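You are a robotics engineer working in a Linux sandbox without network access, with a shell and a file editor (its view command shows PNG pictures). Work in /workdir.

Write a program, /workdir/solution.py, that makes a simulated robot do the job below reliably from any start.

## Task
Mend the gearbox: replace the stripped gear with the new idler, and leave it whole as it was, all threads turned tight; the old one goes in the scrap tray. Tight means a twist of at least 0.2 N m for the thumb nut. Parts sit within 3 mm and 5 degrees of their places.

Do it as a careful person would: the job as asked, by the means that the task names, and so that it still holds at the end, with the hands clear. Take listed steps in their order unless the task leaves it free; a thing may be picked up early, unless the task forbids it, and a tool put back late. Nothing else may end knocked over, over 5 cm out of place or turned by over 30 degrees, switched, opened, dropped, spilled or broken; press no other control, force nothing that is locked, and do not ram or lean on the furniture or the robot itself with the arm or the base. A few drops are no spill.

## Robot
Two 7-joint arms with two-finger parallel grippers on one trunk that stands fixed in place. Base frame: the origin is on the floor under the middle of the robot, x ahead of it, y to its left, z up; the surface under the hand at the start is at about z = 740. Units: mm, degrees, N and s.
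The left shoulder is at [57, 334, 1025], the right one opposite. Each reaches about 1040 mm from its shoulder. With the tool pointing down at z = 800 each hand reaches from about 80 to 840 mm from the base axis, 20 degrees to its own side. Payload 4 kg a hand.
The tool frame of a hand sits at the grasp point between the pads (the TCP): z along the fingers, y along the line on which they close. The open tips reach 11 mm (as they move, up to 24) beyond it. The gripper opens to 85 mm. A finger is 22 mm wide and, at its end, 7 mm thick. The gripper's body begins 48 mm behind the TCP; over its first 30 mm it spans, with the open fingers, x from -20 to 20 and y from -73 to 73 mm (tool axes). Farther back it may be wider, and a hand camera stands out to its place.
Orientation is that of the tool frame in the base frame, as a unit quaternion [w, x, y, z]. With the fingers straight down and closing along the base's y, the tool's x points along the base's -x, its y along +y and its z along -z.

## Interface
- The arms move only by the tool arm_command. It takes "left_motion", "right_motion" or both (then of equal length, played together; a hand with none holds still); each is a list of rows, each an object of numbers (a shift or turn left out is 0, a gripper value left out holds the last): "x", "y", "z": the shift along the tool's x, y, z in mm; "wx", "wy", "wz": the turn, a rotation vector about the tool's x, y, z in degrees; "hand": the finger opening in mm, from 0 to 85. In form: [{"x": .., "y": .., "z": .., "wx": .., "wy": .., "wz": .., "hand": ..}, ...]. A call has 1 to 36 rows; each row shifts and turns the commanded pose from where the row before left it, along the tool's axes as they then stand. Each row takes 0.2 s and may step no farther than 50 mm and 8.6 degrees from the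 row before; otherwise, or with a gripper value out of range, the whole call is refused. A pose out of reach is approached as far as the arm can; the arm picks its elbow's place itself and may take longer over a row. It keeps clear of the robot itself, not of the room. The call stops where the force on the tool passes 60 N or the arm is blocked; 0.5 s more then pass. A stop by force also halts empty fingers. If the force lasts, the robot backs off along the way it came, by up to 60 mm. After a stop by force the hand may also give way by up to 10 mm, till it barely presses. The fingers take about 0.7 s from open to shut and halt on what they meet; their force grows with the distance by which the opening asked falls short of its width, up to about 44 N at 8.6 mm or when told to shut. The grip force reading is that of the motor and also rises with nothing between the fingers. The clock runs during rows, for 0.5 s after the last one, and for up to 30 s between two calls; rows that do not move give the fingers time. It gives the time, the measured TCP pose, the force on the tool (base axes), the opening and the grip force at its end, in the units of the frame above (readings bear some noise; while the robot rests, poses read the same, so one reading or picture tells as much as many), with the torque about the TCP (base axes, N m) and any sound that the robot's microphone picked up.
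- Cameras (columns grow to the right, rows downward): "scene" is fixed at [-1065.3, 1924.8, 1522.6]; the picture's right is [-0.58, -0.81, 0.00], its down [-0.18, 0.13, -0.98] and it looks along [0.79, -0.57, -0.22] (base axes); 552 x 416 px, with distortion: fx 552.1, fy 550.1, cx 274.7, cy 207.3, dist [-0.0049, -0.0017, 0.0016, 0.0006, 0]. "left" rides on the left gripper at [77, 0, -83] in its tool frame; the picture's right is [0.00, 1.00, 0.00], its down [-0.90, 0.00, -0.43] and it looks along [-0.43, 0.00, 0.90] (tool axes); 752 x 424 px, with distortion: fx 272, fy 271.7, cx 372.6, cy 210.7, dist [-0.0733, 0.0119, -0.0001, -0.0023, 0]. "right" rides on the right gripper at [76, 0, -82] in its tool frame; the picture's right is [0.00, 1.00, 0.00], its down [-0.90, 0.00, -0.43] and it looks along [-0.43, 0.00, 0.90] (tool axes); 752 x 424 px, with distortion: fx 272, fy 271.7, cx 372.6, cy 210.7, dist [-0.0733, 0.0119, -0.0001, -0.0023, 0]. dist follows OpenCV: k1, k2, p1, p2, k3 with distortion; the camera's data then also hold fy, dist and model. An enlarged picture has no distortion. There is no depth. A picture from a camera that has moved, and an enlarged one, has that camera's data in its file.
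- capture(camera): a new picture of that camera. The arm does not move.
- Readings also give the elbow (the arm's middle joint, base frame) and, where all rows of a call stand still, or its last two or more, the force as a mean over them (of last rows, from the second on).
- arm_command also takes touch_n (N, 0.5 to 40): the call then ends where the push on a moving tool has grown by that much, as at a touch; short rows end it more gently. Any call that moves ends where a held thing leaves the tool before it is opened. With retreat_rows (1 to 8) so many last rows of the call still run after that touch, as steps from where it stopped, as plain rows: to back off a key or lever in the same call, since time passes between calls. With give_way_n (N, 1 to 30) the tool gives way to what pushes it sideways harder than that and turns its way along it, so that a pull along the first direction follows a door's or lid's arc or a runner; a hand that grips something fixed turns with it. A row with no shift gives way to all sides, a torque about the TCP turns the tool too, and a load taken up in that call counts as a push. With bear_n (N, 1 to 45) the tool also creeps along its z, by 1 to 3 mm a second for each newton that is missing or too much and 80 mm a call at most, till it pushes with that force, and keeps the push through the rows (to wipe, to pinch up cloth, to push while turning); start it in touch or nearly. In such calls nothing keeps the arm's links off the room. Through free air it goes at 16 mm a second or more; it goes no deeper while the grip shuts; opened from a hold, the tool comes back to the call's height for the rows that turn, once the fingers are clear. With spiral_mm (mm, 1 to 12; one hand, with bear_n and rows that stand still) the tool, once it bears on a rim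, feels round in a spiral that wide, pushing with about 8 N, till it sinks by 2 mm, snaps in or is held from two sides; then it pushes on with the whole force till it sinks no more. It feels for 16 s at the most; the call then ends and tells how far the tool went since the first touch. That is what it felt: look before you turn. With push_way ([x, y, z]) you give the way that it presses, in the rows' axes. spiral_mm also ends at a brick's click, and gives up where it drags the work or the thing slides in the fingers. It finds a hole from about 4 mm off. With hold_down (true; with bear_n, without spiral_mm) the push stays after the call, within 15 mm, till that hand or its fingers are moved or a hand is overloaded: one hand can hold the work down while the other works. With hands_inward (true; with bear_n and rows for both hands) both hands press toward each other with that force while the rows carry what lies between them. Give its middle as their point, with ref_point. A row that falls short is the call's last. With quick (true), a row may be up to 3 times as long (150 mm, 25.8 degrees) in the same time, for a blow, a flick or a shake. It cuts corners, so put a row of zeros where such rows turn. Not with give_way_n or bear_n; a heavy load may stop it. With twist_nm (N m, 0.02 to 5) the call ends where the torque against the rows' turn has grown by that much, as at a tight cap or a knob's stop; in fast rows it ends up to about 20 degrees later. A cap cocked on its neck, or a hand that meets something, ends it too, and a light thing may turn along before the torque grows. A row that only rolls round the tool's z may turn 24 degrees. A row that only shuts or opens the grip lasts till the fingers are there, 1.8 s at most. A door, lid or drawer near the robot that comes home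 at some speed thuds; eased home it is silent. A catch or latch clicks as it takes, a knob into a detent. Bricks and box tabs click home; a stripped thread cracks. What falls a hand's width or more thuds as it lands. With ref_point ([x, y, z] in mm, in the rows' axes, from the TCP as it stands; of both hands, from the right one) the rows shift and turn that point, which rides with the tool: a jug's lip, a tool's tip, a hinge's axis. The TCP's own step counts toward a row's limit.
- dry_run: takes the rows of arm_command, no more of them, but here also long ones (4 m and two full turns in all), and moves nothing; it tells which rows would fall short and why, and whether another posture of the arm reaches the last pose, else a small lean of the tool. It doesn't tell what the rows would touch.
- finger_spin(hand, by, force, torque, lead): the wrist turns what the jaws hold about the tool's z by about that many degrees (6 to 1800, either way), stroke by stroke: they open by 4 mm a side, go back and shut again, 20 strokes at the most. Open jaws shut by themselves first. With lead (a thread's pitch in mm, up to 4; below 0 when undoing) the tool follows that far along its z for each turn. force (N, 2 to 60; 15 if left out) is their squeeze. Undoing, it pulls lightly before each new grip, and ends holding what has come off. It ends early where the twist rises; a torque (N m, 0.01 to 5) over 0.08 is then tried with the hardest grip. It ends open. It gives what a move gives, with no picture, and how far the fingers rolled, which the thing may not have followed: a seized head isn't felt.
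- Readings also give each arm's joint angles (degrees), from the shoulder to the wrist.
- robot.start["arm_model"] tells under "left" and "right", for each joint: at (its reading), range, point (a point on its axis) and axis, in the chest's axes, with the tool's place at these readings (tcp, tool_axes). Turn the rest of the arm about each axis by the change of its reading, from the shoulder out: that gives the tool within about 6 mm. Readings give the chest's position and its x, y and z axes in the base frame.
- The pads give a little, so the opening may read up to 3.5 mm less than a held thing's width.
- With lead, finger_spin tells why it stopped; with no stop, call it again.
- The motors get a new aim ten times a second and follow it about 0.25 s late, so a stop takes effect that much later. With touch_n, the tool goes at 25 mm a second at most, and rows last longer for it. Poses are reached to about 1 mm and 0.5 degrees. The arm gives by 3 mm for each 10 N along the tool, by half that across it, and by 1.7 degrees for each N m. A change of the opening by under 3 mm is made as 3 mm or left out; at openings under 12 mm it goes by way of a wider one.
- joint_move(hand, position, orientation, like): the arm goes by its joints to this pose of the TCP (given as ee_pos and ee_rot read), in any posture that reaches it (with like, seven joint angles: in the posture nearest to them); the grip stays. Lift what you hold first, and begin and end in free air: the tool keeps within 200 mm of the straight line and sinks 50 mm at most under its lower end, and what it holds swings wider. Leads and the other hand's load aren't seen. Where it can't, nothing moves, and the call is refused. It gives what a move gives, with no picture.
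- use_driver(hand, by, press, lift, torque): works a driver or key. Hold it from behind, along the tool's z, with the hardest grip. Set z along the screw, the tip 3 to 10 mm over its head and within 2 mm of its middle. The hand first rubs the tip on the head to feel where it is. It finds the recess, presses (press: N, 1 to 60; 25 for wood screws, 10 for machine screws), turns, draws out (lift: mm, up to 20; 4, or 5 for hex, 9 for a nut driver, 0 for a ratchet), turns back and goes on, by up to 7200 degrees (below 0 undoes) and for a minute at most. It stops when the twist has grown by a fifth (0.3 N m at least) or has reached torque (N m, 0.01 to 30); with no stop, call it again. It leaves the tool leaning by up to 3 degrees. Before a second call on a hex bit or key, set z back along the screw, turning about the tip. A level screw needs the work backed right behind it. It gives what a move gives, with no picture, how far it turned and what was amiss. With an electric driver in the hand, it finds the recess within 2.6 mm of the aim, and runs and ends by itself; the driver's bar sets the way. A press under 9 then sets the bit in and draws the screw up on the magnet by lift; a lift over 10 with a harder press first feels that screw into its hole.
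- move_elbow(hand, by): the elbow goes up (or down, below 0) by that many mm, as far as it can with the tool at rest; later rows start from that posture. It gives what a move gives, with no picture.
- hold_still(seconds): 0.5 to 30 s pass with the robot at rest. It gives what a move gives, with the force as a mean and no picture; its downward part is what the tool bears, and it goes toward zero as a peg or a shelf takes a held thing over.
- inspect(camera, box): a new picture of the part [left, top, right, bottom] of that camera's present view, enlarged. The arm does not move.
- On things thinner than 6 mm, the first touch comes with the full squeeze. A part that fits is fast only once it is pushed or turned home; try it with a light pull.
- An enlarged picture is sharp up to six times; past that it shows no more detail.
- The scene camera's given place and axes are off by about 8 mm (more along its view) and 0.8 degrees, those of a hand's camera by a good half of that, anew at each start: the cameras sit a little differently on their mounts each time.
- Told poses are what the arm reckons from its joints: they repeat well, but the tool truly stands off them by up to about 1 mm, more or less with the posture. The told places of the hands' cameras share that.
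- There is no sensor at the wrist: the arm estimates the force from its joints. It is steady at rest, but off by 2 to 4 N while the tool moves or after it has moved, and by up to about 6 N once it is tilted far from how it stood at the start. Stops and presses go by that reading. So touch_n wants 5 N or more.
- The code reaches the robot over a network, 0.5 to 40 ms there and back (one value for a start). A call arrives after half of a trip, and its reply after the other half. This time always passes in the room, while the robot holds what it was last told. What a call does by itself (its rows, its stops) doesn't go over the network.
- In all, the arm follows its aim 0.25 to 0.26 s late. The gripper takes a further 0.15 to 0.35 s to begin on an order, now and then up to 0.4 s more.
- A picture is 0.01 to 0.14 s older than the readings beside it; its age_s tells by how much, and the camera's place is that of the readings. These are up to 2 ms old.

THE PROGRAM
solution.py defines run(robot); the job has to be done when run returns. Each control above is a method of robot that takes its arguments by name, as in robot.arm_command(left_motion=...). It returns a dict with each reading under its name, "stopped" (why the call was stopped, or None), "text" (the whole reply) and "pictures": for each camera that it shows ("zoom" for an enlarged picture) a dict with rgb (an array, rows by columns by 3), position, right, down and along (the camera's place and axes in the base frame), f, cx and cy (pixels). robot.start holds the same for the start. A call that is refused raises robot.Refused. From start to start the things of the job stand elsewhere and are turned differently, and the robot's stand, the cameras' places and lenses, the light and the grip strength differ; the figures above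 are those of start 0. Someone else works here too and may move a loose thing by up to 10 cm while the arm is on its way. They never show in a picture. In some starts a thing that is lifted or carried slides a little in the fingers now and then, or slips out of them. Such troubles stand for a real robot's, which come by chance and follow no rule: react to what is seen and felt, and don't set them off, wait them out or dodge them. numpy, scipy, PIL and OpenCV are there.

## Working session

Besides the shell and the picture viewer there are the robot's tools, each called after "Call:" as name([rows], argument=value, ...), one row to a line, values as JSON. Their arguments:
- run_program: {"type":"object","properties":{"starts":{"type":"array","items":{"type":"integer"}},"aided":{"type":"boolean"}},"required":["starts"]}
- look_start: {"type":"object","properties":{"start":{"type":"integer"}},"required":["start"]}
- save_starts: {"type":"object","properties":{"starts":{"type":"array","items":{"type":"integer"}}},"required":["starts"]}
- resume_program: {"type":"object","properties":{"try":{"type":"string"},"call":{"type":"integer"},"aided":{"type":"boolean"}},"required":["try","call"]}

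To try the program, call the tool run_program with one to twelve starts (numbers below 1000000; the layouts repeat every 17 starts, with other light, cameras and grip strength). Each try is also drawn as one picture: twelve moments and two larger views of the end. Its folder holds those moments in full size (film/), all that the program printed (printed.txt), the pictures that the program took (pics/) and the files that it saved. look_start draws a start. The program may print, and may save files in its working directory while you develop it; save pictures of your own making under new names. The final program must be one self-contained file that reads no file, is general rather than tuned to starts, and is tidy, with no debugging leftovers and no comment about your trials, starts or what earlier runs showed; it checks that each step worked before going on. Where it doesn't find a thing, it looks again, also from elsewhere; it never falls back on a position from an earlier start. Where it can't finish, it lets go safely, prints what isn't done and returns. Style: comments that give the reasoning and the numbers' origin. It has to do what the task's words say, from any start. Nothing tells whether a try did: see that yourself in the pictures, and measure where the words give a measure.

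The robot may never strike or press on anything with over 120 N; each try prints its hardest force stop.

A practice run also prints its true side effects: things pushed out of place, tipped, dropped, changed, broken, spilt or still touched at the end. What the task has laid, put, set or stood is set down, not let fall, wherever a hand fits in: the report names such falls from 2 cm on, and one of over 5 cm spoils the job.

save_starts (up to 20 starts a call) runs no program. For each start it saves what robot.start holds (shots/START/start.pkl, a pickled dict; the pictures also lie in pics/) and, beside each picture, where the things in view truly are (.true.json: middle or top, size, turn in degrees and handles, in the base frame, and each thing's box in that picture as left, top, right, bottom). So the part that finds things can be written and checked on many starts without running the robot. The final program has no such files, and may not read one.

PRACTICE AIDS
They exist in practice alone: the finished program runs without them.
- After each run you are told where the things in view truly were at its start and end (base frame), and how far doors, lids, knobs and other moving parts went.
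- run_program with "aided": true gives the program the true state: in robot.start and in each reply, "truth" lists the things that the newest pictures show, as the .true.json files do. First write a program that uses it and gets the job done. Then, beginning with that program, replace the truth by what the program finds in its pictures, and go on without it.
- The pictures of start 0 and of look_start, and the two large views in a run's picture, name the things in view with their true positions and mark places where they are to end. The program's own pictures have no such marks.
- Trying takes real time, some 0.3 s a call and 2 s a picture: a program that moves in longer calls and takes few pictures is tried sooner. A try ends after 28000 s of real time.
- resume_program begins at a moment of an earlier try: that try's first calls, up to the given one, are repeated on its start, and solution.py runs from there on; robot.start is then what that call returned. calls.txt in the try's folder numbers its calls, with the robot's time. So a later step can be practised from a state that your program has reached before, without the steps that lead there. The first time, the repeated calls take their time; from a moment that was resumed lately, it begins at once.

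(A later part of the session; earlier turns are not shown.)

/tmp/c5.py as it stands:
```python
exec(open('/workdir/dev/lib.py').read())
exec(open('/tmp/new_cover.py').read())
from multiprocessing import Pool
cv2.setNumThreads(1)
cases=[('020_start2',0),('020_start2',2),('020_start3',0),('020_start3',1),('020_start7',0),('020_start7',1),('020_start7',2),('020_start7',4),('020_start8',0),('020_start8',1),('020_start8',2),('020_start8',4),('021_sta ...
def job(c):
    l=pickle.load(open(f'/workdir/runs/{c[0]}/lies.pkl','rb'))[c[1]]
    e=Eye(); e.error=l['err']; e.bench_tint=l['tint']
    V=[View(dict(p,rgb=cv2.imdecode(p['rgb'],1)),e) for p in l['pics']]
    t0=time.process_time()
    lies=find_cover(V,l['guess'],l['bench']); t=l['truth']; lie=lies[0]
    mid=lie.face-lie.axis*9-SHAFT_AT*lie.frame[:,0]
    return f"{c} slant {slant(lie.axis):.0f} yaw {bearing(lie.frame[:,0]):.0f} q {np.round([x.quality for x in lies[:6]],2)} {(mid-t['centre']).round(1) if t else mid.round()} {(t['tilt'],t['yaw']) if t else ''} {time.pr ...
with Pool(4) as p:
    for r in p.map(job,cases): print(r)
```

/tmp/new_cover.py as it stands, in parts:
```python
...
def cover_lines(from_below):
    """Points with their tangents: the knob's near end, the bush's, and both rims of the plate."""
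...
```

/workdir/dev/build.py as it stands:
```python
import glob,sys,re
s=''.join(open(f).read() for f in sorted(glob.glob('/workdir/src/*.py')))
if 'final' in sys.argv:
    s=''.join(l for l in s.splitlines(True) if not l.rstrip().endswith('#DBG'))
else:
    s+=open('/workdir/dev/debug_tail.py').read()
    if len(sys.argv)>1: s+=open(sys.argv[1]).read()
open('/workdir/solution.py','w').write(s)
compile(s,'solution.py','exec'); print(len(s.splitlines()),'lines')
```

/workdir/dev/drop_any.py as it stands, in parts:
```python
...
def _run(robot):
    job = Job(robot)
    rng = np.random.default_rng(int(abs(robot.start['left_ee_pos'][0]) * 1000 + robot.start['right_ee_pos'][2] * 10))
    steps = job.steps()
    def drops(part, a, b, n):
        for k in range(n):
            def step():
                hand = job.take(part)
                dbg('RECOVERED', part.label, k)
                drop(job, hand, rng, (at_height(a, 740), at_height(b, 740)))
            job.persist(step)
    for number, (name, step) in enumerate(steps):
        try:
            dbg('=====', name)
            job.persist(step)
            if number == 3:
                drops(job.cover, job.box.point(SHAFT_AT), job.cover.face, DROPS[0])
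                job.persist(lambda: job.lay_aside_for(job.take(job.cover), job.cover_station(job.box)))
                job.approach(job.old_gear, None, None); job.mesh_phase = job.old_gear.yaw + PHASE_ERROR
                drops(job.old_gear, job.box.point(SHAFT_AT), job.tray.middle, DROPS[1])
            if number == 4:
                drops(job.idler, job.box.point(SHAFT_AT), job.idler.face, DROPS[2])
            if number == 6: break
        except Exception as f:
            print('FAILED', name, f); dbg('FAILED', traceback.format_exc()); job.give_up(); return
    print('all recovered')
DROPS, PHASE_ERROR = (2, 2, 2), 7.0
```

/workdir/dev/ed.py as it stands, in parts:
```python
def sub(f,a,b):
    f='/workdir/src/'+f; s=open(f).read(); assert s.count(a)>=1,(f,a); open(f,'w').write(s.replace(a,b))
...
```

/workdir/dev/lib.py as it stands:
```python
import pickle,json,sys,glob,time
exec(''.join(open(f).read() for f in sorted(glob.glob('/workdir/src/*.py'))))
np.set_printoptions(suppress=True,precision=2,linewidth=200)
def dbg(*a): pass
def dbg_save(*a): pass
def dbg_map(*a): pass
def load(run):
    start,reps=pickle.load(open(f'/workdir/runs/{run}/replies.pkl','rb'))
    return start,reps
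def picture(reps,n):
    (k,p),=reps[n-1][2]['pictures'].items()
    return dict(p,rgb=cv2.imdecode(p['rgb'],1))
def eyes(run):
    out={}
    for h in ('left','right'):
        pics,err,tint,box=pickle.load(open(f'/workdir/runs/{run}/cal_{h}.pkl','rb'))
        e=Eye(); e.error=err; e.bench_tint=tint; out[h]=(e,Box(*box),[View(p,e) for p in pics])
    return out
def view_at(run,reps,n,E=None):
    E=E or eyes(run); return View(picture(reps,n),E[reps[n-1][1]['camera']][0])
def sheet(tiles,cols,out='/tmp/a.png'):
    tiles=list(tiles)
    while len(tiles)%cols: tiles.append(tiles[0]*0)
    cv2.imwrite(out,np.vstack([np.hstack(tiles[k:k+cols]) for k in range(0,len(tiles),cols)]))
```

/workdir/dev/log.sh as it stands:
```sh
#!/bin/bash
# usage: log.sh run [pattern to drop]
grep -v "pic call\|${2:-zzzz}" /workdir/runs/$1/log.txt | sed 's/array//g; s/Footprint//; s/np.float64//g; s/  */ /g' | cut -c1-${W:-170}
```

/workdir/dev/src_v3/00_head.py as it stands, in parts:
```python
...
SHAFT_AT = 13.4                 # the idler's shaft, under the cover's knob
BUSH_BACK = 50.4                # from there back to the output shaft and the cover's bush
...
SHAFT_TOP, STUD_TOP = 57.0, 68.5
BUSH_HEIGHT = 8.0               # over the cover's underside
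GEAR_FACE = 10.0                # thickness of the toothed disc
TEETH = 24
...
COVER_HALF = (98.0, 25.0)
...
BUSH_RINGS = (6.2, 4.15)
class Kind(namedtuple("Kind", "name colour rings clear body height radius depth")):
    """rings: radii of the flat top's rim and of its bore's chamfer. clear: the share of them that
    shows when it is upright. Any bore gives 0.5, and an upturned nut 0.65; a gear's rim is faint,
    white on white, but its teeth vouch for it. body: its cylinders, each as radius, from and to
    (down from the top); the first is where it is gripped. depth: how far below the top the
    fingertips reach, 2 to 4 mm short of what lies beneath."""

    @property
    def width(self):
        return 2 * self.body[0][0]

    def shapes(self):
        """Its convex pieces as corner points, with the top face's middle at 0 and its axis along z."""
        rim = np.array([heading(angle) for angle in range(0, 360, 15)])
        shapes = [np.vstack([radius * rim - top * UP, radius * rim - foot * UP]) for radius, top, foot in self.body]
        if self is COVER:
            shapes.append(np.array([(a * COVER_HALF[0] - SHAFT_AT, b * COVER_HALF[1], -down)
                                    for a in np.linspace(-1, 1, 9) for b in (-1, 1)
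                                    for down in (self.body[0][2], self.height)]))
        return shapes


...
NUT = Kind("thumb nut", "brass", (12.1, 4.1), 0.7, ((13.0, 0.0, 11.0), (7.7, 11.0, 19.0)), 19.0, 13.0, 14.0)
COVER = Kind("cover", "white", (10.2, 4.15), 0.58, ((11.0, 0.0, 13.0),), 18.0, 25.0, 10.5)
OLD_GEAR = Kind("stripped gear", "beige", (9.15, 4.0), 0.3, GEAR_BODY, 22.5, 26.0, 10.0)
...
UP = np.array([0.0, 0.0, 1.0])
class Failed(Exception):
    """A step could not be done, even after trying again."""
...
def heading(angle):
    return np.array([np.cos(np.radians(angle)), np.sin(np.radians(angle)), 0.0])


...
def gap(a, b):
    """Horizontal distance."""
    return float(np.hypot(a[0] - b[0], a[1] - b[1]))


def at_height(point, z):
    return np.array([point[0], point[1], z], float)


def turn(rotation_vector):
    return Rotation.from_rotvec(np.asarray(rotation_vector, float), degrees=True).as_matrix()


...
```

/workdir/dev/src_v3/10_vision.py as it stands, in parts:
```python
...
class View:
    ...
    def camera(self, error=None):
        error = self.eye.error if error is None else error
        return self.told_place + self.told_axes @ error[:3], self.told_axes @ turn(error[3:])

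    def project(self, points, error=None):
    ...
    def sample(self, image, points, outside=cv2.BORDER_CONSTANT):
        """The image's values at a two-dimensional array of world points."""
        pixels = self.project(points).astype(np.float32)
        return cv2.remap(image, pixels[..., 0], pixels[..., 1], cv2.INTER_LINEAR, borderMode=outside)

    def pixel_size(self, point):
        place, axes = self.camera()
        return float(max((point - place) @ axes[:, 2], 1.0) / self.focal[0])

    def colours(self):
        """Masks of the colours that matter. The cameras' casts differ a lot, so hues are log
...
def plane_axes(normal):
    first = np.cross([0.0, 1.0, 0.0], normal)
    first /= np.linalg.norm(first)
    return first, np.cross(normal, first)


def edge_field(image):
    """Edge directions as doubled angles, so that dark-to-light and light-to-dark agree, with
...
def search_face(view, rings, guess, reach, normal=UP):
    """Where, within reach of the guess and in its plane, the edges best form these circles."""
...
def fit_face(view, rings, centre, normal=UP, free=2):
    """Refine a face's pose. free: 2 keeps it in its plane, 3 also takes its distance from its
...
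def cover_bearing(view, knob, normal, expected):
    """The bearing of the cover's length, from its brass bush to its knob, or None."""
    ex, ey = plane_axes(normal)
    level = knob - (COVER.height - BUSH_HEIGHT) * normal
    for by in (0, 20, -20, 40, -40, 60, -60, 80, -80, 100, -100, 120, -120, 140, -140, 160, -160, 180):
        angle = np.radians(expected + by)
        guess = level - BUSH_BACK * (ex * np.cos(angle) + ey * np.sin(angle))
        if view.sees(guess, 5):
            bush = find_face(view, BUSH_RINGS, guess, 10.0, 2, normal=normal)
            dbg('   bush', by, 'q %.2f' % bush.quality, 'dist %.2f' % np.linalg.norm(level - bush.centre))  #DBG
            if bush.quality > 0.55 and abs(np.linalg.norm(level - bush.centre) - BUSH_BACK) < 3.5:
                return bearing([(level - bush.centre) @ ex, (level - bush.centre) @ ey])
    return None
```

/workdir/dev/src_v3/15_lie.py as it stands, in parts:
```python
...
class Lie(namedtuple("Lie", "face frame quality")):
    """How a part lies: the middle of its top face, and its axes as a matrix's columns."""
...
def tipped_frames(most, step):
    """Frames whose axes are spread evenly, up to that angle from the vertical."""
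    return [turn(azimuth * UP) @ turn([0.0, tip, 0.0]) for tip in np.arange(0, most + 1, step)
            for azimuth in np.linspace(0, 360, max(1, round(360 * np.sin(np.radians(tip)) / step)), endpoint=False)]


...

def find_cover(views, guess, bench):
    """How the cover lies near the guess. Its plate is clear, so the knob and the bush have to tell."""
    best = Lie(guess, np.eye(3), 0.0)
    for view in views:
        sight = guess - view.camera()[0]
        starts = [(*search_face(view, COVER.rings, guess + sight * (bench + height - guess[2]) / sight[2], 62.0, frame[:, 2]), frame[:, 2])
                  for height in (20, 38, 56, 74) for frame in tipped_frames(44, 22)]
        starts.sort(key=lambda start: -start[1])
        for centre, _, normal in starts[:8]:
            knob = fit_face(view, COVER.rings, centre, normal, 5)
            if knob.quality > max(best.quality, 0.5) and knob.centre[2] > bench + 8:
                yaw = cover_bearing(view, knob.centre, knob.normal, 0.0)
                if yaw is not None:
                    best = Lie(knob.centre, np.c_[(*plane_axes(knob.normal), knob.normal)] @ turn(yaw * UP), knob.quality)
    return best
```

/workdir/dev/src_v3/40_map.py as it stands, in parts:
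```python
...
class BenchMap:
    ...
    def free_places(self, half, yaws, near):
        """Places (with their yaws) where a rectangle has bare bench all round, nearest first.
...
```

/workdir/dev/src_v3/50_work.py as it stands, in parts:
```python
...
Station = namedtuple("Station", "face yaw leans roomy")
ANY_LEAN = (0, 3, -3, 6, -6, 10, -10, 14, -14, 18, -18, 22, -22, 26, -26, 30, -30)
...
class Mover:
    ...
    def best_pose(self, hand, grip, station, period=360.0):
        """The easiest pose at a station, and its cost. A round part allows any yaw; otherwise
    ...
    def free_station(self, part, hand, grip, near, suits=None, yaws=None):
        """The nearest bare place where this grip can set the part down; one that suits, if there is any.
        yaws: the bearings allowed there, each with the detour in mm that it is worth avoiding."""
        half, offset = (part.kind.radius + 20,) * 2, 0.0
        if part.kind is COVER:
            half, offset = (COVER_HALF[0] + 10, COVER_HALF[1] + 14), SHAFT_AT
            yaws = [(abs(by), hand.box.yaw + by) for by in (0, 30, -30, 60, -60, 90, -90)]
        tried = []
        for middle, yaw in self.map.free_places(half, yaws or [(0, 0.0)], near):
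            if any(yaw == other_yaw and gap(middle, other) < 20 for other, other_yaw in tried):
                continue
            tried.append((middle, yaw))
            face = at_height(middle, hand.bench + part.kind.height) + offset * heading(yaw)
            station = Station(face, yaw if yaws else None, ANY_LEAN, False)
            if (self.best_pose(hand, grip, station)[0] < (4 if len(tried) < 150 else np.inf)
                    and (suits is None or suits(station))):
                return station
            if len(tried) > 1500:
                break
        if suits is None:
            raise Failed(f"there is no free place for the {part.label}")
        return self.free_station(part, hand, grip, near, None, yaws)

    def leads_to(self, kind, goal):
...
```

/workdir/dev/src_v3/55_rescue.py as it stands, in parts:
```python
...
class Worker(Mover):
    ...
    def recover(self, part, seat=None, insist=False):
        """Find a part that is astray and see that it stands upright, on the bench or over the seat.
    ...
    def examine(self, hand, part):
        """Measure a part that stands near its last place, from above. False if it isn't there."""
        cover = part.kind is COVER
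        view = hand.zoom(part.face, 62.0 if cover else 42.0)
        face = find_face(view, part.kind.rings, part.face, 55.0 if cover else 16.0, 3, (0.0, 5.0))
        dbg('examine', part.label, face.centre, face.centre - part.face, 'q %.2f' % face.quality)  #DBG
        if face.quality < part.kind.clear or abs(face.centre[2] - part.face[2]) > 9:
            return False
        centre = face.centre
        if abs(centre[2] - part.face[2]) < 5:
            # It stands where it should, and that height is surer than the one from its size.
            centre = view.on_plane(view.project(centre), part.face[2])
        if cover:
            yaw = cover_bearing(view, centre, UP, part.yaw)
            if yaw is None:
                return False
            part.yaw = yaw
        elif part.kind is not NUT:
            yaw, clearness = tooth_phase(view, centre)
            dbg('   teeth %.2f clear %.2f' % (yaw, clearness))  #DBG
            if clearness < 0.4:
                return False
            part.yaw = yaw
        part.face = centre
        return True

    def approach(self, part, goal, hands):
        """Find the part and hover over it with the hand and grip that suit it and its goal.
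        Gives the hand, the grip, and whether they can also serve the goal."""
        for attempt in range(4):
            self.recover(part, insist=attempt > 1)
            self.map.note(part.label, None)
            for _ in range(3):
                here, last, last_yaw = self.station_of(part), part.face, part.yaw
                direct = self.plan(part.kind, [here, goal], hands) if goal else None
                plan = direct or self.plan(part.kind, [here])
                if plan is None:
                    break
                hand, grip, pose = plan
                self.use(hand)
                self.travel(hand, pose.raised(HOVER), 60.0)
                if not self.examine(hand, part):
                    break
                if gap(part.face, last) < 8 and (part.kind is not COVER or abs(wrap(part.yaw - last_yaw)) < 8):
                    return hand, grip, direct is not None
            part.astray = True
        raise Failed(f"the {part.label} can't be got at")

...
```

```bash
cd /workdir && W=200 dev/log.sh 020_start3 "stroke\|calibrated\|   call\|bush" | sed -n '/take the cover off/,$p' | head -60
```

```text
 312 ===== take the cover off
 318 travel right [ 420. -500. 1070.] yaw -55 [0. 0. 0.] top 799 stretch 534 bend 79 [ 26. 85. 124.] off 2.0 
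 323 travel left [679.89 78.97 863.89] yaw -0 [0. 0. 0.] top 848 stretch 689 bend 78 [ -3. 78. 159.] off 0.5 
 323 examine cover [679.25 79.23 809.51] [-0.64 0.26 1.12] q 1.00
 328 close cover [-0.27 0.06 0.11] w 22.0 force 38.2 False
 333 travel left [588.04 -6.6 806.51] yaw 0 [0. 0. 0.] top 856 stretch 637 bend 62 [ -4. 62. 150.] off 0.8 
 336 set down cover [588.04 -6.6 758.39] above -0.5 True
 340 travel left [588.45 -7.2 813.89] yaw -0 [0. 0. 0.] top 774 stretch 639 bend 63 [ -3. 64. 149.] off 0.6 
 340 examine cover [588.72 -7.08 758.66] [0.27 0.12 0.27] q 0.99
 345 close cover [-0.27 0.09 0.21] w 22.0 force 37.5 False
 346 RECOVERED cover 0
 349 travel left [631.13 26.2 855.61] yaw -0 [0. 0. 0.] top 856 stretch 666 bend 72 [ -3. 72. 154.] off 1.0 
 353 DROPPED at [602.3 -0.9 856.7]
 354 travel left [620.82 5.79 930. ] yaw -10 [ 0. -0. 0.] top 804 stretch 687 bend 83 [ -0. 83. 160.] off 0.3 
 359 travel left [558.21 8.12 930. ] yaw 167 [ 0. -0. 0.] top 809 stretch 635 bend 74 [-28. 78. -2.] off 0.5 
 359 candidates cover [(0.66, ([595., 4.])), (0.66, ([600., -43.])), (0.36, ([700., -23.])), (0.35, ([577., -81.])), (0.31, ([705., 147.]))]
 362 travel left [600.3 18.05 855. ] yaw 250 [ 0. -0. 0.] top 809 stretch 644 bend 68 [-45. 78. -75.] off 1.0 
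 366 travel left [601.95 -9.09 855. ] yaw 118 [ 0. -0. 0.] top 809 stretch 659 bend 71 [-23. 72. 42.] off 0.6 
 370 travel left [580.1 7.1 855. ] yaw -12 [ 0. -0. 0.] top 809 stretch 632 bend 66 [ 2. 66. 160.] off 1.1 
 370 LIE 0 cover [595.4 -8.5 749.6] slant 1 az 112 q 0.85 | err [-1. 1. 1.] tilt 0
 378 travel left [594.92 5.08 813.89] yaw 2 [0. 0. 0.] top 774 stretch 638 bend 63 [ -1. 63. 147.] off 1.4 
 378 examine cover [594.7 5.42 758.75] [-0.21 0.35 0.36] q 1.00
 384 close cover [-0.09 -0.26 0.51] w 22.0 force 38.4 False
 385 RECOVERED cover 1
 387 travel left [641.24 37.15 855.53] yaw 2 [0. 0. 0.] top 856 stretch 670 bend 73 [ -2. 73. 152.] off 1.1 
 391 DROPPED at [670.2 65.4 855.6]
 392 travel left [687.63 74.57 930. ] yaw -2 [ 0. -0. 0.] top 848 stretch 715 bend 91 [ -1. 91. 160.] off 0.6 
 397 travel left [625.29 68.27 930. ] yaw 175 [ 0. -0. 0.] top 848 stretch 663 bend 78 [-25. 81. -6.] off 0.8 
 397 candidates cover [(0.63, ([583., -2.])), (0.51, ([583., 43.])), (0.45, ([705., 145.])), (0.45, ([565., 153.])), (0.44, ([690., -32.]))]
 400 travel left [588.46 11.75 855. ] yaw 249 [ 0. -0. 0.] top 809 stretch 637 bend 67 [-40. 75. -76.] off 0.9 
 404 travel left [589.6 -15.42 855. ] yaw 117 [ 0. -0. 0.] top 776 stretch 652 bend 69 [-17. 71. 40.] off 0.5 
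 408 travel left [568.06 1.17 855. ] yaw -13 [ 0. -0. 0.] top 776 stretch 626 bend 65 [ 9. 66. 155.] off 1.0 
 408 LIE 1 cover [581.1 29.9 754.5] slant 3 az -87 q 0.99 | err [0. 1. 1.] tilt 3
 408 hold cost 0.1 left handle 0 to 0 lean 0 from yaw 123 [-1.54 -2.67 0. ] open 33.8 covered 10.5
 419 travel left [582.45 41.12 809.43] yaw 123 [-1.54 -2.67 0. ] top 800 stretch 618 bend 61 [-18. 63. 39.] off 1.1 
 425 rescue cover touched False [0.2 0.32 0.35] w 21.6
 426 FAILED Traceback (most recent call last):
 File "solution.py", line 2163, in _run
 job.persist(lambda: job.lay_aside_for(job.take(job.cover), job.cover_station(job.box)))
 ~~~~~~~~~~~^^^^^^^^^^^^^^^^^^^^^^^^^^^^^^^^^^^^^^^^^^^^^^^^^^^^^^^^^^^^^^^^^^^^^^^^^^^^
 File "solution.py", line 2007, in persist
 return step()
 File "solution.py", line 2163, in <lambda>
 job.persist(lambda: job.lay_aside_for(job.take(job.cover), job.cover_station(job.box)))
 ~~~~~~~~^^^^^^^^^^^
 File "solution.py", line 1577, in take
 hand, grip, direct = self.approach(part, goal, hands)
 ~~~~~~~~~~~~~^^^^^^^^^^^^^^^^^^^
 File "solution.py", line 1540, in approach
 self.recover(part, insist=attempt > 1)
 ~~~~~~~~~~~~^^^^^^^^^^^^^^^^^^^^^^^^^^
 File "solution.py", line 1506, in recover
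 self.rescue(part, lie)
 ~~~~~~~~~~~^^^^^^^^^^^
 File "solution.py", line 1486, in rescue
 self.lay_aside(hand, middle,
 ~~~~~~~~~~~~~~^^^^^^^^^^^^^^
 lambda station: left < 20 or (gap(station.face, middle) >= away and self.can_be_righted(station)),
 ^^^^^^^^^^^^^^^^^^^^^^^^^^^^^^^^^^^^^^^^^^^^^^^^^^^^^^^^^^^^^^^^^^^^^^^^^^^^^^^^^^^^^^^^^^^^^^^^^^
 yaws if 20 < left < 160 else None)
```

View /workdir/runs/020_start3/map.png

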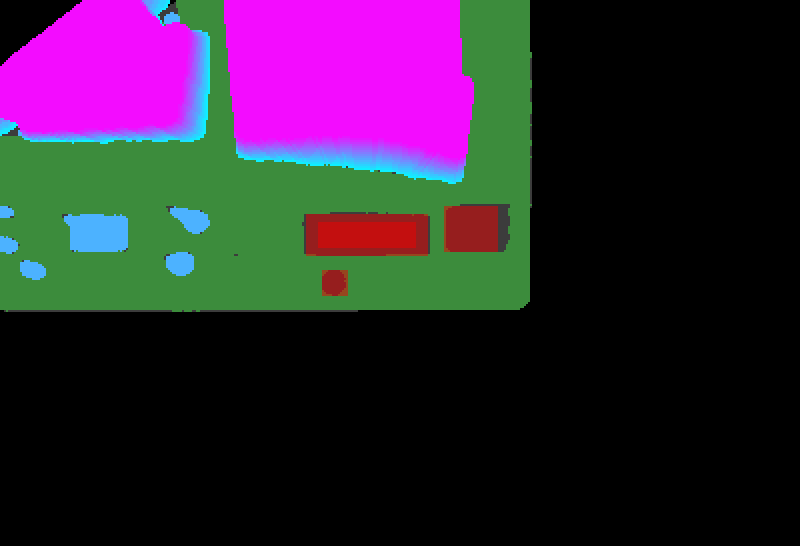

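```bash
cd /workdir && cat >> /tmp/c5.py <<'E'
E
python3 - <<'E'
s=open('/tmp/c5.py').read()
s=s.replace('''    return f"{c} slant''','''    def brass(lie):
        ring=lie.face+(np.array([5.3*heading(a) for a in range(0,360,20)])+[-BUSH_BACK,0,-11.5])@lie.frame.T
        return [float(v.sample(v.colours()['brass'].astype(np.float32),ring[None]).mean()) for v in V]
    return f"{[np.round(brass(x),1).tolist() for x in lies[:4]]}\\n   {c} slant''')
open('/tmp/c5.py','w').write(s.replace('Pool(4)','Pool(2)'))
E
OMP_NUM_THREADS=1 python3 /tmp/c5.py
```

```text
[[0.0, 0.2, 1.0], [0.0, 0.1, 1.0], [0.0, 0.0, 0.0], [0.0, 0.0, 0.0]]
   ('020_start2', 0) slant 1 yaw 91 q [0.54 0.47 0.33 0.32 0.3  0.3 ] [-0.7 -1.  -1.5] (0, -90.0) 11s
[[0.0, 0.9, 0.7], [0.0, 0.5, 0.4], [0.0, 0.0, 0.0], [0.0, 0.1, 0.0]]
   ('020_start2', 2) slant 173 yaw 124 q [0.64 0.43 0.21 0.2  0.19 0.19] [-0.9 -1.  -1.4] (173, -56.0) 11s
[[0.0, 1.0, 1.0], [0.0, 1.0, 1.0], [0.0, 0.0, 0.0], [0.0, 0.0, 0.0]]
   ('020_start3', 0) slant 0 yaw 93 q [0.61 0.49 0.32 0.2  0.2  0.19] [-0.3  0.9  0.2] (0, -87.0) 11s
[[0.0, 1.0, 1.0], [0.1, 1.0, 1.0], [0.1, 0.9, 0.9], [0.0, 1.0, 1.0]]
   ('020_start3', 1) slant 3 yaw 85 q [0.63 0.5  0.34 0.32 0.29 0.24] [0.1 1.  0.4] (3, -95.0) 10s
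[[1.0, 0.2, 0.2], [1.0, 0.3, 0.4], [0.0, 0.0, 0.0], [0.0, 0.0, 0.0]]
   ('020_start7', 0) slant 0 yaw 90 q [0.62 0.49 0.33 0.24 0.22 0.22] [-0.5  0.2  0.3] (0, -90.0) 11s
[[0.8, 0.8, 1.0], [0.6, 0.7, 1.0], [0.0, 0.0, 0.0], [0.0, 0.0, 0.0]]
   ('020_start7', 1) slant 51 yaw 90 q [0.39 0.3  0.27 0.27 0.26 0.24] [-0.7  0.8 -0.4] (53, -90.0) 11s
[[0.0, 0.0, 0.2], [0.0, 0.1, 0.0], [0.0, 0.0, 0.0], [0.0, 0.0, 0.0]]
   ('020_start7', 2) slant 129 yaw -85 q [0.28 0.25 0.23 0.19 0.17 0.17] [ 63.6 -30.9  46.7] (5, -87.0) 11s
[[0.0, 0.0, 0.0], [0.0, 0.0, 0.0], [0.0, 0.0, 0.0], [0.0, 0.0, 0.0]]
   ('020_start7', 4) slant 10 yaw -109 q [0.22 0.2  0.2  0.19 0.15 0.13] [  30.7 -154.3   -6.2] (5, -87.0) 11s
[[1.0, 1.0, 0.8], [1.0, 0.7, 0.6], [0.0, 0.0, 0.0], [0.0, 0.0, 0.0]]
   ('020_start8', 0) slant 58 yaw -0 q [0.47 0.29 0.29 0.28 0.27 0.24] [0.8 0.5 0.2] (58, 180.0) 11s
[[1.0, 0.8, 0.9], [0.0, 0.0, 0.0], [0.0, 0.0, 0.0], [0.0, 0.0, 0.0]]
   ('020_start8', 1) slant 58 yaw -0 q [0.41 0.3  0.3  0.27 0.27 0.26] [ 0.6  0.4 -0. ] (58, 180.0) 10s
[[0.9, 0.7, 0.9], [0.0, 0.0, 0.0], [0.0, 0.0, 0.0], [0.0, 0.0, 0.0]]
   ('020_start8', 2) slant 57 yaw 0 q [0.4  0.37 0.32 0.3  0.3  0.26] [0.5 0.1 0.5] (58, 180.0) 11s
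[[0.0, 0.0, 0.0], [0.0, 0.0, 0.0], [0.0, 0.0, 0.0], [0.0, 0.1, 0.0]]
   ('020_start8', 4) slant 177 yaw -0 q [0.36 0.34 0.29 0.27 0.27 0.24] [  3.1 -24.4 -10.7] (57, 180.0) 10s
[[0.0, 0.0, 1.0], [0.2, 0.0, 1.0], [0.0, 0.0, 0.0], [0.0, 0.0, 0.0]]
   ('021_start19', 0) slant 0 yaw 90 q [0.54 0.44 0.3  0.27 0.27 0.24] [630.  65. 800.]  11s
[[0.0, 1.0, 1.0], [0.0, 1.0, 0.8], [0.0, 0.0, 0.0], [0.0, 0.0, 0.0]]
   ('021_start23', 0) slant 0 yaw 91 q [0.53 0.48 0.39 0.38 0.33 0.32] [703.  16. 749.]  10s
[[0.9, 1.0, 1.0], [0.9, 0.8, 1.0], [0.0, 0.0, 0.2], [0.0, 0.0, 0.0]]
   ('021_start23', 1) slant 1 yaw 90 q [0.49 0.37 0.16 0.16 0.15 0.15] [744.  16. 749.]  11s
```

```bash
cd /workdir && cat dev/ed.py && cat > /tmp/e1.py <<'E'
import sys; sys.path.insert(0,'/workdir/dev')
from ed import *
s=open('/workdir/src/15_lie.py').read()
s=s[:s.index('def find_cover(')]+'''def cover_lines(from_below):
    """The cover's edges as points with their tangents: the circles at the near ends of the knob
    and the bush, then both rims of the clear plate."""
    def circles(radii, count, x, down):
        return [(*(radius * heading(angle) + [x, 0, -down]), *heading(angle + 90))
                for radius in radii for angle in np.arange(count) * 360 / count]

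    lines = (circles(COVER.rings, KNOB_POINTS // 2, 0.0, KNOB_HEIGHT if from_below else 0.0)
             + circles(BUSH_RINGS, 18, -BUSH_BACK, KNOB_HEIGHT if from_below else BUSH_DOWN))
    for side, down in product((-1, 1), (KNOB_HEIGHT, COVER.height)):
        lines += [(x - SHAFT_AT, side * COVER_HALF[1], -down, 1, 0, 0) for x in np.linspace(-88, 88, 20)]
        lines += [(side * COVER_HALF[0] - SHAFT_AT, y, -down, 0, 1, 0) for y in np.linspace(-15, 15, 5)]
    return lines


KNOB_POINTS = 48
COVER_LINES = np.array([cover_lines(False), cover_lines(True)])


class CoverMatcher:
    """Tells how well poses of the cover follow the edges in some views."""

    def __init__(self, views, blur):
        fields = [np.dstack(edge_field(cv2.GaussianBlur(view.rgb.astype(np.float32), (0, 0), 0.8))) for view in views]
        self.pairs = [(view, cv2.GaussianBlur(field, (0, 0), blur)) for view, field in zip(views, fields)]

    def best(self, faces, frames, count=None):
        """The best of these poses, by the first so many points. Foreshortened lines count for less."""
        scores, to_world = np.zeros(len(faces)), frames.transpose(0, 2, 1)
        for view, field in self.pairs:
            below = np.sum((view.camera()[0] - faces) * frames[..., 2], 1) < -KNOB_HEIGHT
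            lines = COVER_LINES[below.astype(int), :count]
            points = faces[:, None] + lines[..., :3] @ to_world
            pixels = view.project(points)
            u, v = np.moveaxis(view.project(points + lines[..., 3:] @ to_world) - pixels, -1, 0)
            cos, sin = np.moveaxis(cv2.remap(field, pixels.astype(np.float32), None, cv2.INTER_LINEAR), -1, 0)
            agreement = (cos * (u * u - v * v) - 2 * sin * u * v) / (np.hypot(u, v) + 1e-9)
            scores += agreement.mean(1) * view.pixel_size(faces[0]) / len(self.pairs)
        k = int(np.argmax(scores))
        return Lie(faces[k], frames[k], float(scores[k]))

    def climb(self, lie, spread, rounds):
        """Improve a pose by random steps that shrink. A degree about its length moves the lines least."""
        random = np.random.default_rng(0)
        for size in spread * 0.7 ** np.arange(rounds):
            steps = random.normal(size=(200, 6)) * size * [1, 1, 1, 4, 1.5, 1] * (random.random((200, 6)) < 0.5)
            steps[0] = 0.0
            lie = self.best(lie.face + steps[:, :3], lie.frame @ turn(steps[:, 3:]))
        return lie


def likely_knobs(view, guess, bench):
    """Round faces of the knob's size near the guess, at any slant that this view can tell."""
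    sight = guess - view.camera()[0]
    starts = [(*search_face(view, COVER.rings, guess + sight * (bench + height - guess[2]) / sight[2], 70.0, normal), normal)
              for height in (20, 45, 70) for normal in np.array(tipped_frames(66, 22))[..., 2]
              if normal @ sight < -0.45 * np.linalg.norm(sight)]
    pixels = []
    for centre, _, normal in sorted(starts, key=lambda start: -start[1]):
        if len(pixels) < 12 and sum(np.linalg.norm(view.project(centre) - other) < 15 for other in pixels) < 3:
            pixels.append(view.project(centre))
            yield fit_face(view, COVER.rings, centre, normal, 5)


def find_cover(views, guess, bench):
    """How the cover lies near the guess. One view suggests the knob, all of them tell its distance,
    and the bush and the plate's rim tell the rest. The knob looks alike from above and below.
    Rings and edges abound in the gearbox, so a pose counts only if its bush is seen to be brass."""
    rough, fine, knobs = CoverMatcher(views, 2.0), CoverMatcher(views, 0.6), []
    for view in views:
        for knob in likely_knobs(view, guess, bench):
            ray = knob.centre - view.camera()[0]
            faces = knob.centre + np.outer(np.arange(-30, 30), ray / np.linalg.norm(ray))
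            frame = np.c_[(*plane_axes(knob.normal), knob.normal)]
            knobs.append(rough.best(faces, np.array([frame] * len(faces)), KNOB_POINTS))
    spins = np.array([tip @ turn(spin * UP) for tip in tipped_frames(12, 6) for spin in range(0, 360, 2)])
    bush = np.array([np.mean(BUSH_RINGS) * heading(angle) for angle in range(0, 360, 20)]) - [BUSH_BACK, 0, BUSH_DOWN + 1.5]
    best, tried = Lie(guess, np.eye(3), 0.0), []
    for knob in sorted(knobs, key=lambda knob: -knob.quality):
        if len(tried) < 5 and all(np.linalg.norm(knob.face - other) > 3 for other in tried):
            tried.append(knob.face)
            for over in (0, 1):
                frames = knob.frame @ spins @ turn([180.0 * over, 0, 0])
                lie = rough.best(knob.face + over * KNOB_HEIGHT * frames[..., 2], frames)
                lie = fine.climb(rough.climb(lie, 1.5, 4), 0.6, 5)
                brass = max(view.sample(view.colours()["brass"].astype(np.float32),
                                        lie.face + bush[None] @ lie.frame.T).mean() for view in views)
                if brass > 0.5 and lie.quality > best.quality:
                    best = lie
    return best


'''
open('/workdir/src/15_lie.py','w').write(s)
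sub('00_head',"BUSH_HEIGHT = 8.0               # over the cover's underside\n","KNOB_HEIGHT, BUSH_DOWN = 13.0, 10.0     # from the knob's top down to the plate, and to the bush's top\n")
sub('00_head','(10.2, 4.15), 0.58, ((11.0, 0.0, 13.0),)','(10.2, 4.15), 0.45, ((11.0, 0.0, KNOB_HEIGHT),)')
sub('00_head','for down in (self.body[0][2], self.height)','for down in (KNOB_HEIGHT, self.height)')
sub('00_head','''a gear's rim is faint,
    white on white, but its teeth vouch for it. body:''','''the rim of a gear or of
    the cover's knob may be faint, but the teeth or the bush vouch for it. body:''')
sub('10_vision','level = knob - (COVER.height - BUSH_HEIGHT) * normal','level = knob - BUSH_DOWN * normal')
sub('10_vision','(0, 20, -20, 40, -40, 60, -60, 80, -80, 100, -100, 120, -120, 140, -140, 160, -160, 180)','(0, 20, -20, 40, -40)')
sub('10_vision','bush.quality > 0.55 and abs(np.linalg.norm(level - bush.centre) - BUSH_BACK) < 3.5','bush.quality > 0.48 and abs(np.linalg.norm(level - bush.centre) - BUSH_BACK) < 2.5')
sub('10_vision',"from its brass bush to its knob, or None.","from its brass bush to its knob; None if it is far from that expected.")
sub('55_rescue','55.0 if cover else 16.0, 3, (0.0, 5.0))','*((55.0, 2) if cover else (16.0, 3, (0.0, 5.0))))')
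sub('55_rescue','''        for attempt in range(4):
            self.recover(part, insist=attempt > 1)
''','''        for attempt in range(4):
            # Three views of the whole cover are surer than one of its knob, which mirrors the room.
            sure = part.astray and part.kind is COVER
            self.recover(part, insist=attempt > 1)
''')
sub('55_rescue','if not self.examine(hand, part):\n                    break','if not (self.examine(hand, part) or sure):\n                    break')
sub('50_work','''        half, offset = (part.kind.radius + 20,) * 2, 0.0
        if part.kind is COVER:
            half, offset = (COVER_HALF[0] + 10, COVER_HALF[1] + 14), SHAFT_AT
            yaws = [(abs(by), hand.box.yaw + by) for by in (0, 30, -30, 60, -60, 90, -90)]
        tried = []
        for middle, yaw in self.map.free_places(half, yaws or [(0, 0.0)], near):
            if any(yaw == other_yaw and gap(middle, other) < 20 for other, other_yaw in tried):
                continue
            tried.append((middle, yaw))
            face = at_height(middle, hand.bench + part.kind.height) + offset * heading(yaw)
            station = Station(face, yaw if yaws else None, ANY_LEAN, False)
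            if (self.best_pose(hand, grip, station)[0] < (4 if len(tried) < 150 else np.inf)
                    and (suits is None or suits(station))):
                return station
            if len(tried) > 1500:
                break
        if suits is None:
            raise Failed(f"there is no free place for the {part.label}")
        return self.free_station(part, hand, grip, near, None, yaws)
''','''        half, offset = np.full(2, part.kind.radius + 6), 0.0
        if part.kind is COVER:
            half, offset = np.array([COVER_HALF[0] - 4, COVER_HALF[1]]), SHAFT_AT
            yaws = [(abs(by), hand.box.yaw + by) for by in range(-150, 181, 30)]
        for margin, test in ((14, suits), (14, None), (6, None)):
            tried = []
            for middle, yaw in self.map.free_places(half + margin, yaws or [(0, 0.0)], near):
                if any(yaw == other_yaw and gap(middle, other) < 20 for other, other_yaw in tried):
                    continue
                tried.append((middle, yaw))
                face = at_height(middle, hand.bench + part.kind.height) + offset * heading(yaw)
                station = Station(face, yaw if yaws else None, ANY_LEAN, False)
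                if (self.best_pose(hand, grip, station)[0] < (4 if len(tried) < 150 else np.inf)
                        and (test is None or test(station))):
                    return station
                if len(tried) > 1500:
                    break
        raise Failed(f"there is no free place for the {part.label}")
''')
E
python3 /tmp/e1.py && grep -n BUSH_HEIGHT src/*; sed -i 's/^DROPS.*/DROPS, PHASE_ERROR = (4, 0, 0), 7.0/' dev/drop_any.py && python3 dev/build.py dev/drop_any.py
```

```text
def sub(f,a,b):
    f='/workdir/src/'+f; s=open(f).read(); assert s.count(a)>=1,(f,a); open(f,'w').write(s.replace(a,b))
def between(f,a,z,b):
    f='/workdir/src/'+f; s=open(f).read(); i=s.index(a); j=s.index(z,i) if z else len(s); open(f,'w').write(s[:i]+b+s[j:])
2247 linesTraceback (most recent call last):
  File "/tmp/e1.py", line 98, in <module>
    sub('00_head',"BUSH_HEIGHT = 8.0               # over the cover's underside\n","KNOB_HEIGHT, BUSH_DOWN = 13.0, 10.0     # from the knob's top down to the plate, and to the bush's top\n")
    ~~~^^^^^^^^^^^^^^^^^^^^^^^^^^^^^^^^^^^^^^^^^^^^^^^^^^^^^^^^^^^^^^^^^^^^^^^^^^^^^^^^^^^^^^^^^^^^^^^^^^^^^^^^^^^^^^^^^^^^^^^^^^^^^^^^^^^^^^^^^^^^^^^^^^^^^^^^^^^^^^^^^^^^^^^^^^^^^^^^^^^^^^^
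  File "/workdir/dev/ed.py", line 2, in sub
    f='/workdir/src/'+f; s=open(f).read(); assert s.count(a)>=1,(f,a); open(f,'w').write(s.replace(a,b))
                           ~~~~^^^
FileNotFoundError: [Errno 2] No such file or directory: '/workdir/src/00_head'
```

```bash
cd /workdir && cp dev/src_v3/15_lie.py src/ && sed -i "s#f='/workdir/src/'+f;#f='/workdir/src/'+f.replace('.py','')+'.py';#" dev/ed.py && python3 /tmp/e1.py && grep -n BUSH_HEIGHT src/*; python3 - <<'E'
s=open('/workdir/dev/drop_any.py').read()
s=s.replace("            if number == 6: break","            if number == LAST: break").replace("DROPS, PHASE_ERROR = (4, 0, 0), 7.0","DROPS, PHASE_ERROR, LAST = (4, 0, 0), 7.0, 3")
open('/workdir/dev/drop_any.py','w').write(s)
E
python3 dev/build.py dev/drop_any.py
```

```text
2248 lines
```

Call:
run_program(starts=[2,3,7,8], aided=true)

```text
start 2: the program ran to its end; ended at 554 s after 242 calls; force stops 0; side effects: steer cover on the floor; picture: runs/022_start2/film.png
truly, at the start (base frame, mm): output gear middle [630.0, 28.0, 778.0], turned -90.0 degrees; idler middle [545.0, 8.0, 751.0], turned -57.0 degrees; gearbox cover middle [630.0, 65.0, 799.0], turned -90.0 degrees; thumb nut middle [630.0, 149.0, 805.0], turned -90.0 degrees; thumb nut middle [630.0, -19.0, 805.0], turned -90.0 degrees; stripped gear middle [630.0, 78.0, 778.0], turned -83.0 degrees; steer scrap top [640.0, -155.0, 744.0], turned -90.0 degrees; sampler barrel middle [655.0, 405.0, 780.0], turned -90.0 degrees; drive shoe middle [570.0, 435.0, 759.0], turned -90.0 degrees; leaflet middle [796.0, 142.0, 873.0], turned -87.0 degrees; scrap tray middle [640.0, -155.0, 752.0], turned -90.0 degrees
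truly, at the end (base frame, mm): output gear middle [630.0, 28.0, 778.0], turned -90.0 degrees; idler middle [538.0, 8.0, 751.0], turned -56.0 degrees; gearbox cover middle [372.0, -11.0, 9.0], turned 3.0 degrees; thumb nut middle [612.0, 281.0, 749.0], turned 174.0 degrees; thumb nut middle [552.0, -103.0, 749.0], turned -89.0 degrees; stripped gear middle [630.0, 78.0, 778.0], turned -83.0 degrees; steer scrap top [640.0, -155.0, 744.0], turned -90.0 degrees; drive shoe middle [570.0, 435.0, 759.0], turned -90.0 degrees; sampler barrel middle [655.0, 405.0, 780.0], turned -90.0 degrees
FAILED take the cover off the cover lies where no hand can take it
time 554.2 calls 242 cpu 68

start 3: the program ran to its end; ended at 568 s after 216 calls; force stops 0; side effects: none; picture: runs/022_start3/film.png
truly, at the start (base frame, mm): output gear middle [680.0, 28.0, 778.0], turned -90.0 degrees; idler middle [584.0, 131.0, 751.0], turned -134.0 degrees; gearbox cover middle [680.0, 65.0, 799.0], turned -90.0 degrees; thumb nut middle [680.0, 149.0, 805.0], turned -90.0 degrees; thumb nut middle [680.0, -19.0, 805.0], turned -90.0 degrees; stripped gear middle [680.0, 79.0, 778.0], turned -83.0 degrees; steer scrap top [690.0, -155.0, 744.0], turned -90.0 degrees; drive shoe middle [620.0, 435.0, 759.0], turned -90.0 degrees; sampler barrel middle [705.0, 405.0, 780.0], turned -90.0 degrees; scrap tray middle [690.0, -155.0, 752.0], turned -90.0 degrees
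truly, at the end (base frame, mm): output gear middle [680.0, 28.0, 778.0], turned -90.0 degrees; idler middle [569.0, 138.0, 751.0], turned -145.0 degrees; gearbox cover middle [588.0, -21.0, 749.0], turned -90.0 degrees; thumb nut middle [637.0, 232.0, 749.0], turned 140.0 degrees; thumb nut middle [600.0, -187.0, 749.0], turned 119.0 degrees; stripped gear middle [680.0, 79.0, 778.0], turned -83.0 degrees; steer scrap top [691.0, -156.0, 744.0], turned -90.0 degrees; leaflet middle [906.0, 87.0, 873.0], turned -97.0 degrees; scrap tray middle [691.0, -156.0, 752.0], turned -90.0 degrees; sampler barrel middle [705.0, 405.0, 780.0], turned -90.0 degrees; drive shoe middle [620.0, 435.0, 759.0], turned -90.0 degrees
all recovered
time 567.9 calls 216 cpu 46

start 7: the program ran to its end; ended at 610 s after 231 calls; force stops 0; side effects: none; picture: runs/022_start7/film.png
truly, at the start (base frame, mm): output gear middle [630.0, -122.0, 778.0], turned -90.0 degrees; idler middle [542.0, -159.0, 751.0], turned 67.0 degrees; gearbox cover middle [630.0, -85.0, 799.0], turned -90.0 degrees; thumb nut middle [630.0, -1.0, 805.0], turned -90.0 degrees; thumb nut middle [630.0, -169.0, 805.0], turned -90.0 degrees; stripped gear middle [630.0, -72.0, 778.0], turned -83.0 degrees; steer scrap top [730.0, -25.0, 744.0], turned -73.0 degrees; drive shoe middle [570.0, 285.0, 759.0], turned -90.0 degrees; sampler barrel middle [655.0, 255.0, 780.0], turned -90.0 degrees; scrap tray middle [730.0, -25.0, 752.0], turned -73.0 degrees
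truly, at the end (base frame, mm): output gear middle [630.0, -122.0, 778.0], turned -89.0 degrees; idler middle [504.0, -166.0, 751.0], turned 72.0 degrees; gearbox cover middle [493.0, -59.0, 749.0], turned -81.0 degrees; thumb nut middle [637.0, 75.0, 749.0], turned -148.0 degrees; thumb nut middle [588.0, -248.0, 749.0], turned 26.0 degrees; stripped gear middle [630.0, -72.0, 778.0], turned -83.0 degrees; steer scrap top [730.0, -25.0, 744.0], turned -73.0 degrees; drive shoe middle [570.0, 285.0, 759.0], turned -90.0 degrees; sampler barrel middle [655.0, 255.0, 780.0], turned -90.0 degrees
Trying again: the thumb nut slipped out of the fingers.
Trying again: the thumb nut slipped out of the fingers.
Trying again: the cover slipped out of the fingers.
FAILED take the cover off the cover lies where no hand can take it
time 609.9 calls 231 cpu 59

start 8: the program ran to its end; ended at 537 s after 211 calls; force stops 0; side effects: none; picture: runs/022_start8/film.png
truly, at the start (base frame, mm): output gear middle [578.0, 70.0, 778.0], turned -180.0 degrees; idler middle [837.0, 10.0, 751.0], turned 63.0 degrees; gearbox cover middle [615.0, 70.0, 799.0], turned -180.0 degrees; thumb nut middle [699.0, 70.0, 805.0], turned -180.0 degrees; thumb nut middle [531.0, 70.0, 805.0], turned -180.0 degrees; stripped gear middle [628.0, 70.0, 778.0], turned -172.0 degrees; steer scrap top [611.0, -28.0, 744.0], turned -167.0 degrees; leaflet middle [624.0, -259.0, 873.0], turned 178.0 degrees; scrap tray middle [611.0, -28.0, 752.0], turned -167.0 degrees
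truly, at the end (base frame, mm): output gear middle [578.0, 70.0, 778.0], turned -178.0 degrees; idler middle [837.0, 10.0, 751.0], turned 63.0 degrees; gearbox cover middle [588.0, 160.0, 749.0], turned -180.0 degrees; thumb nut middle [503.0, -44.0, 749.0], turned -17.0 degrees; thumb nut middle [443.0, 63.0, 749.0], turned -36.0 degrees; stripped gear middle [629.0, 70.0, 778.0], turned -173.0 degrees; steer scrap top [611.0, -28.0, 744.0], turned -167.0 degrees; scrap tray middle [611.0, -28.0, 752.0], turned -167.0 degrees; leaflet middle [624.0, -259.0, 873.0], turned 178.0 degrees; sampler barrel middle [955.0, 45.0, 780.0], turned -180.0 degrees; drive shoe middle [985.0, 130.0, 759.0], turned -180.0 degrees
all recovered
time 537.4 calls 211 cpu 45
```

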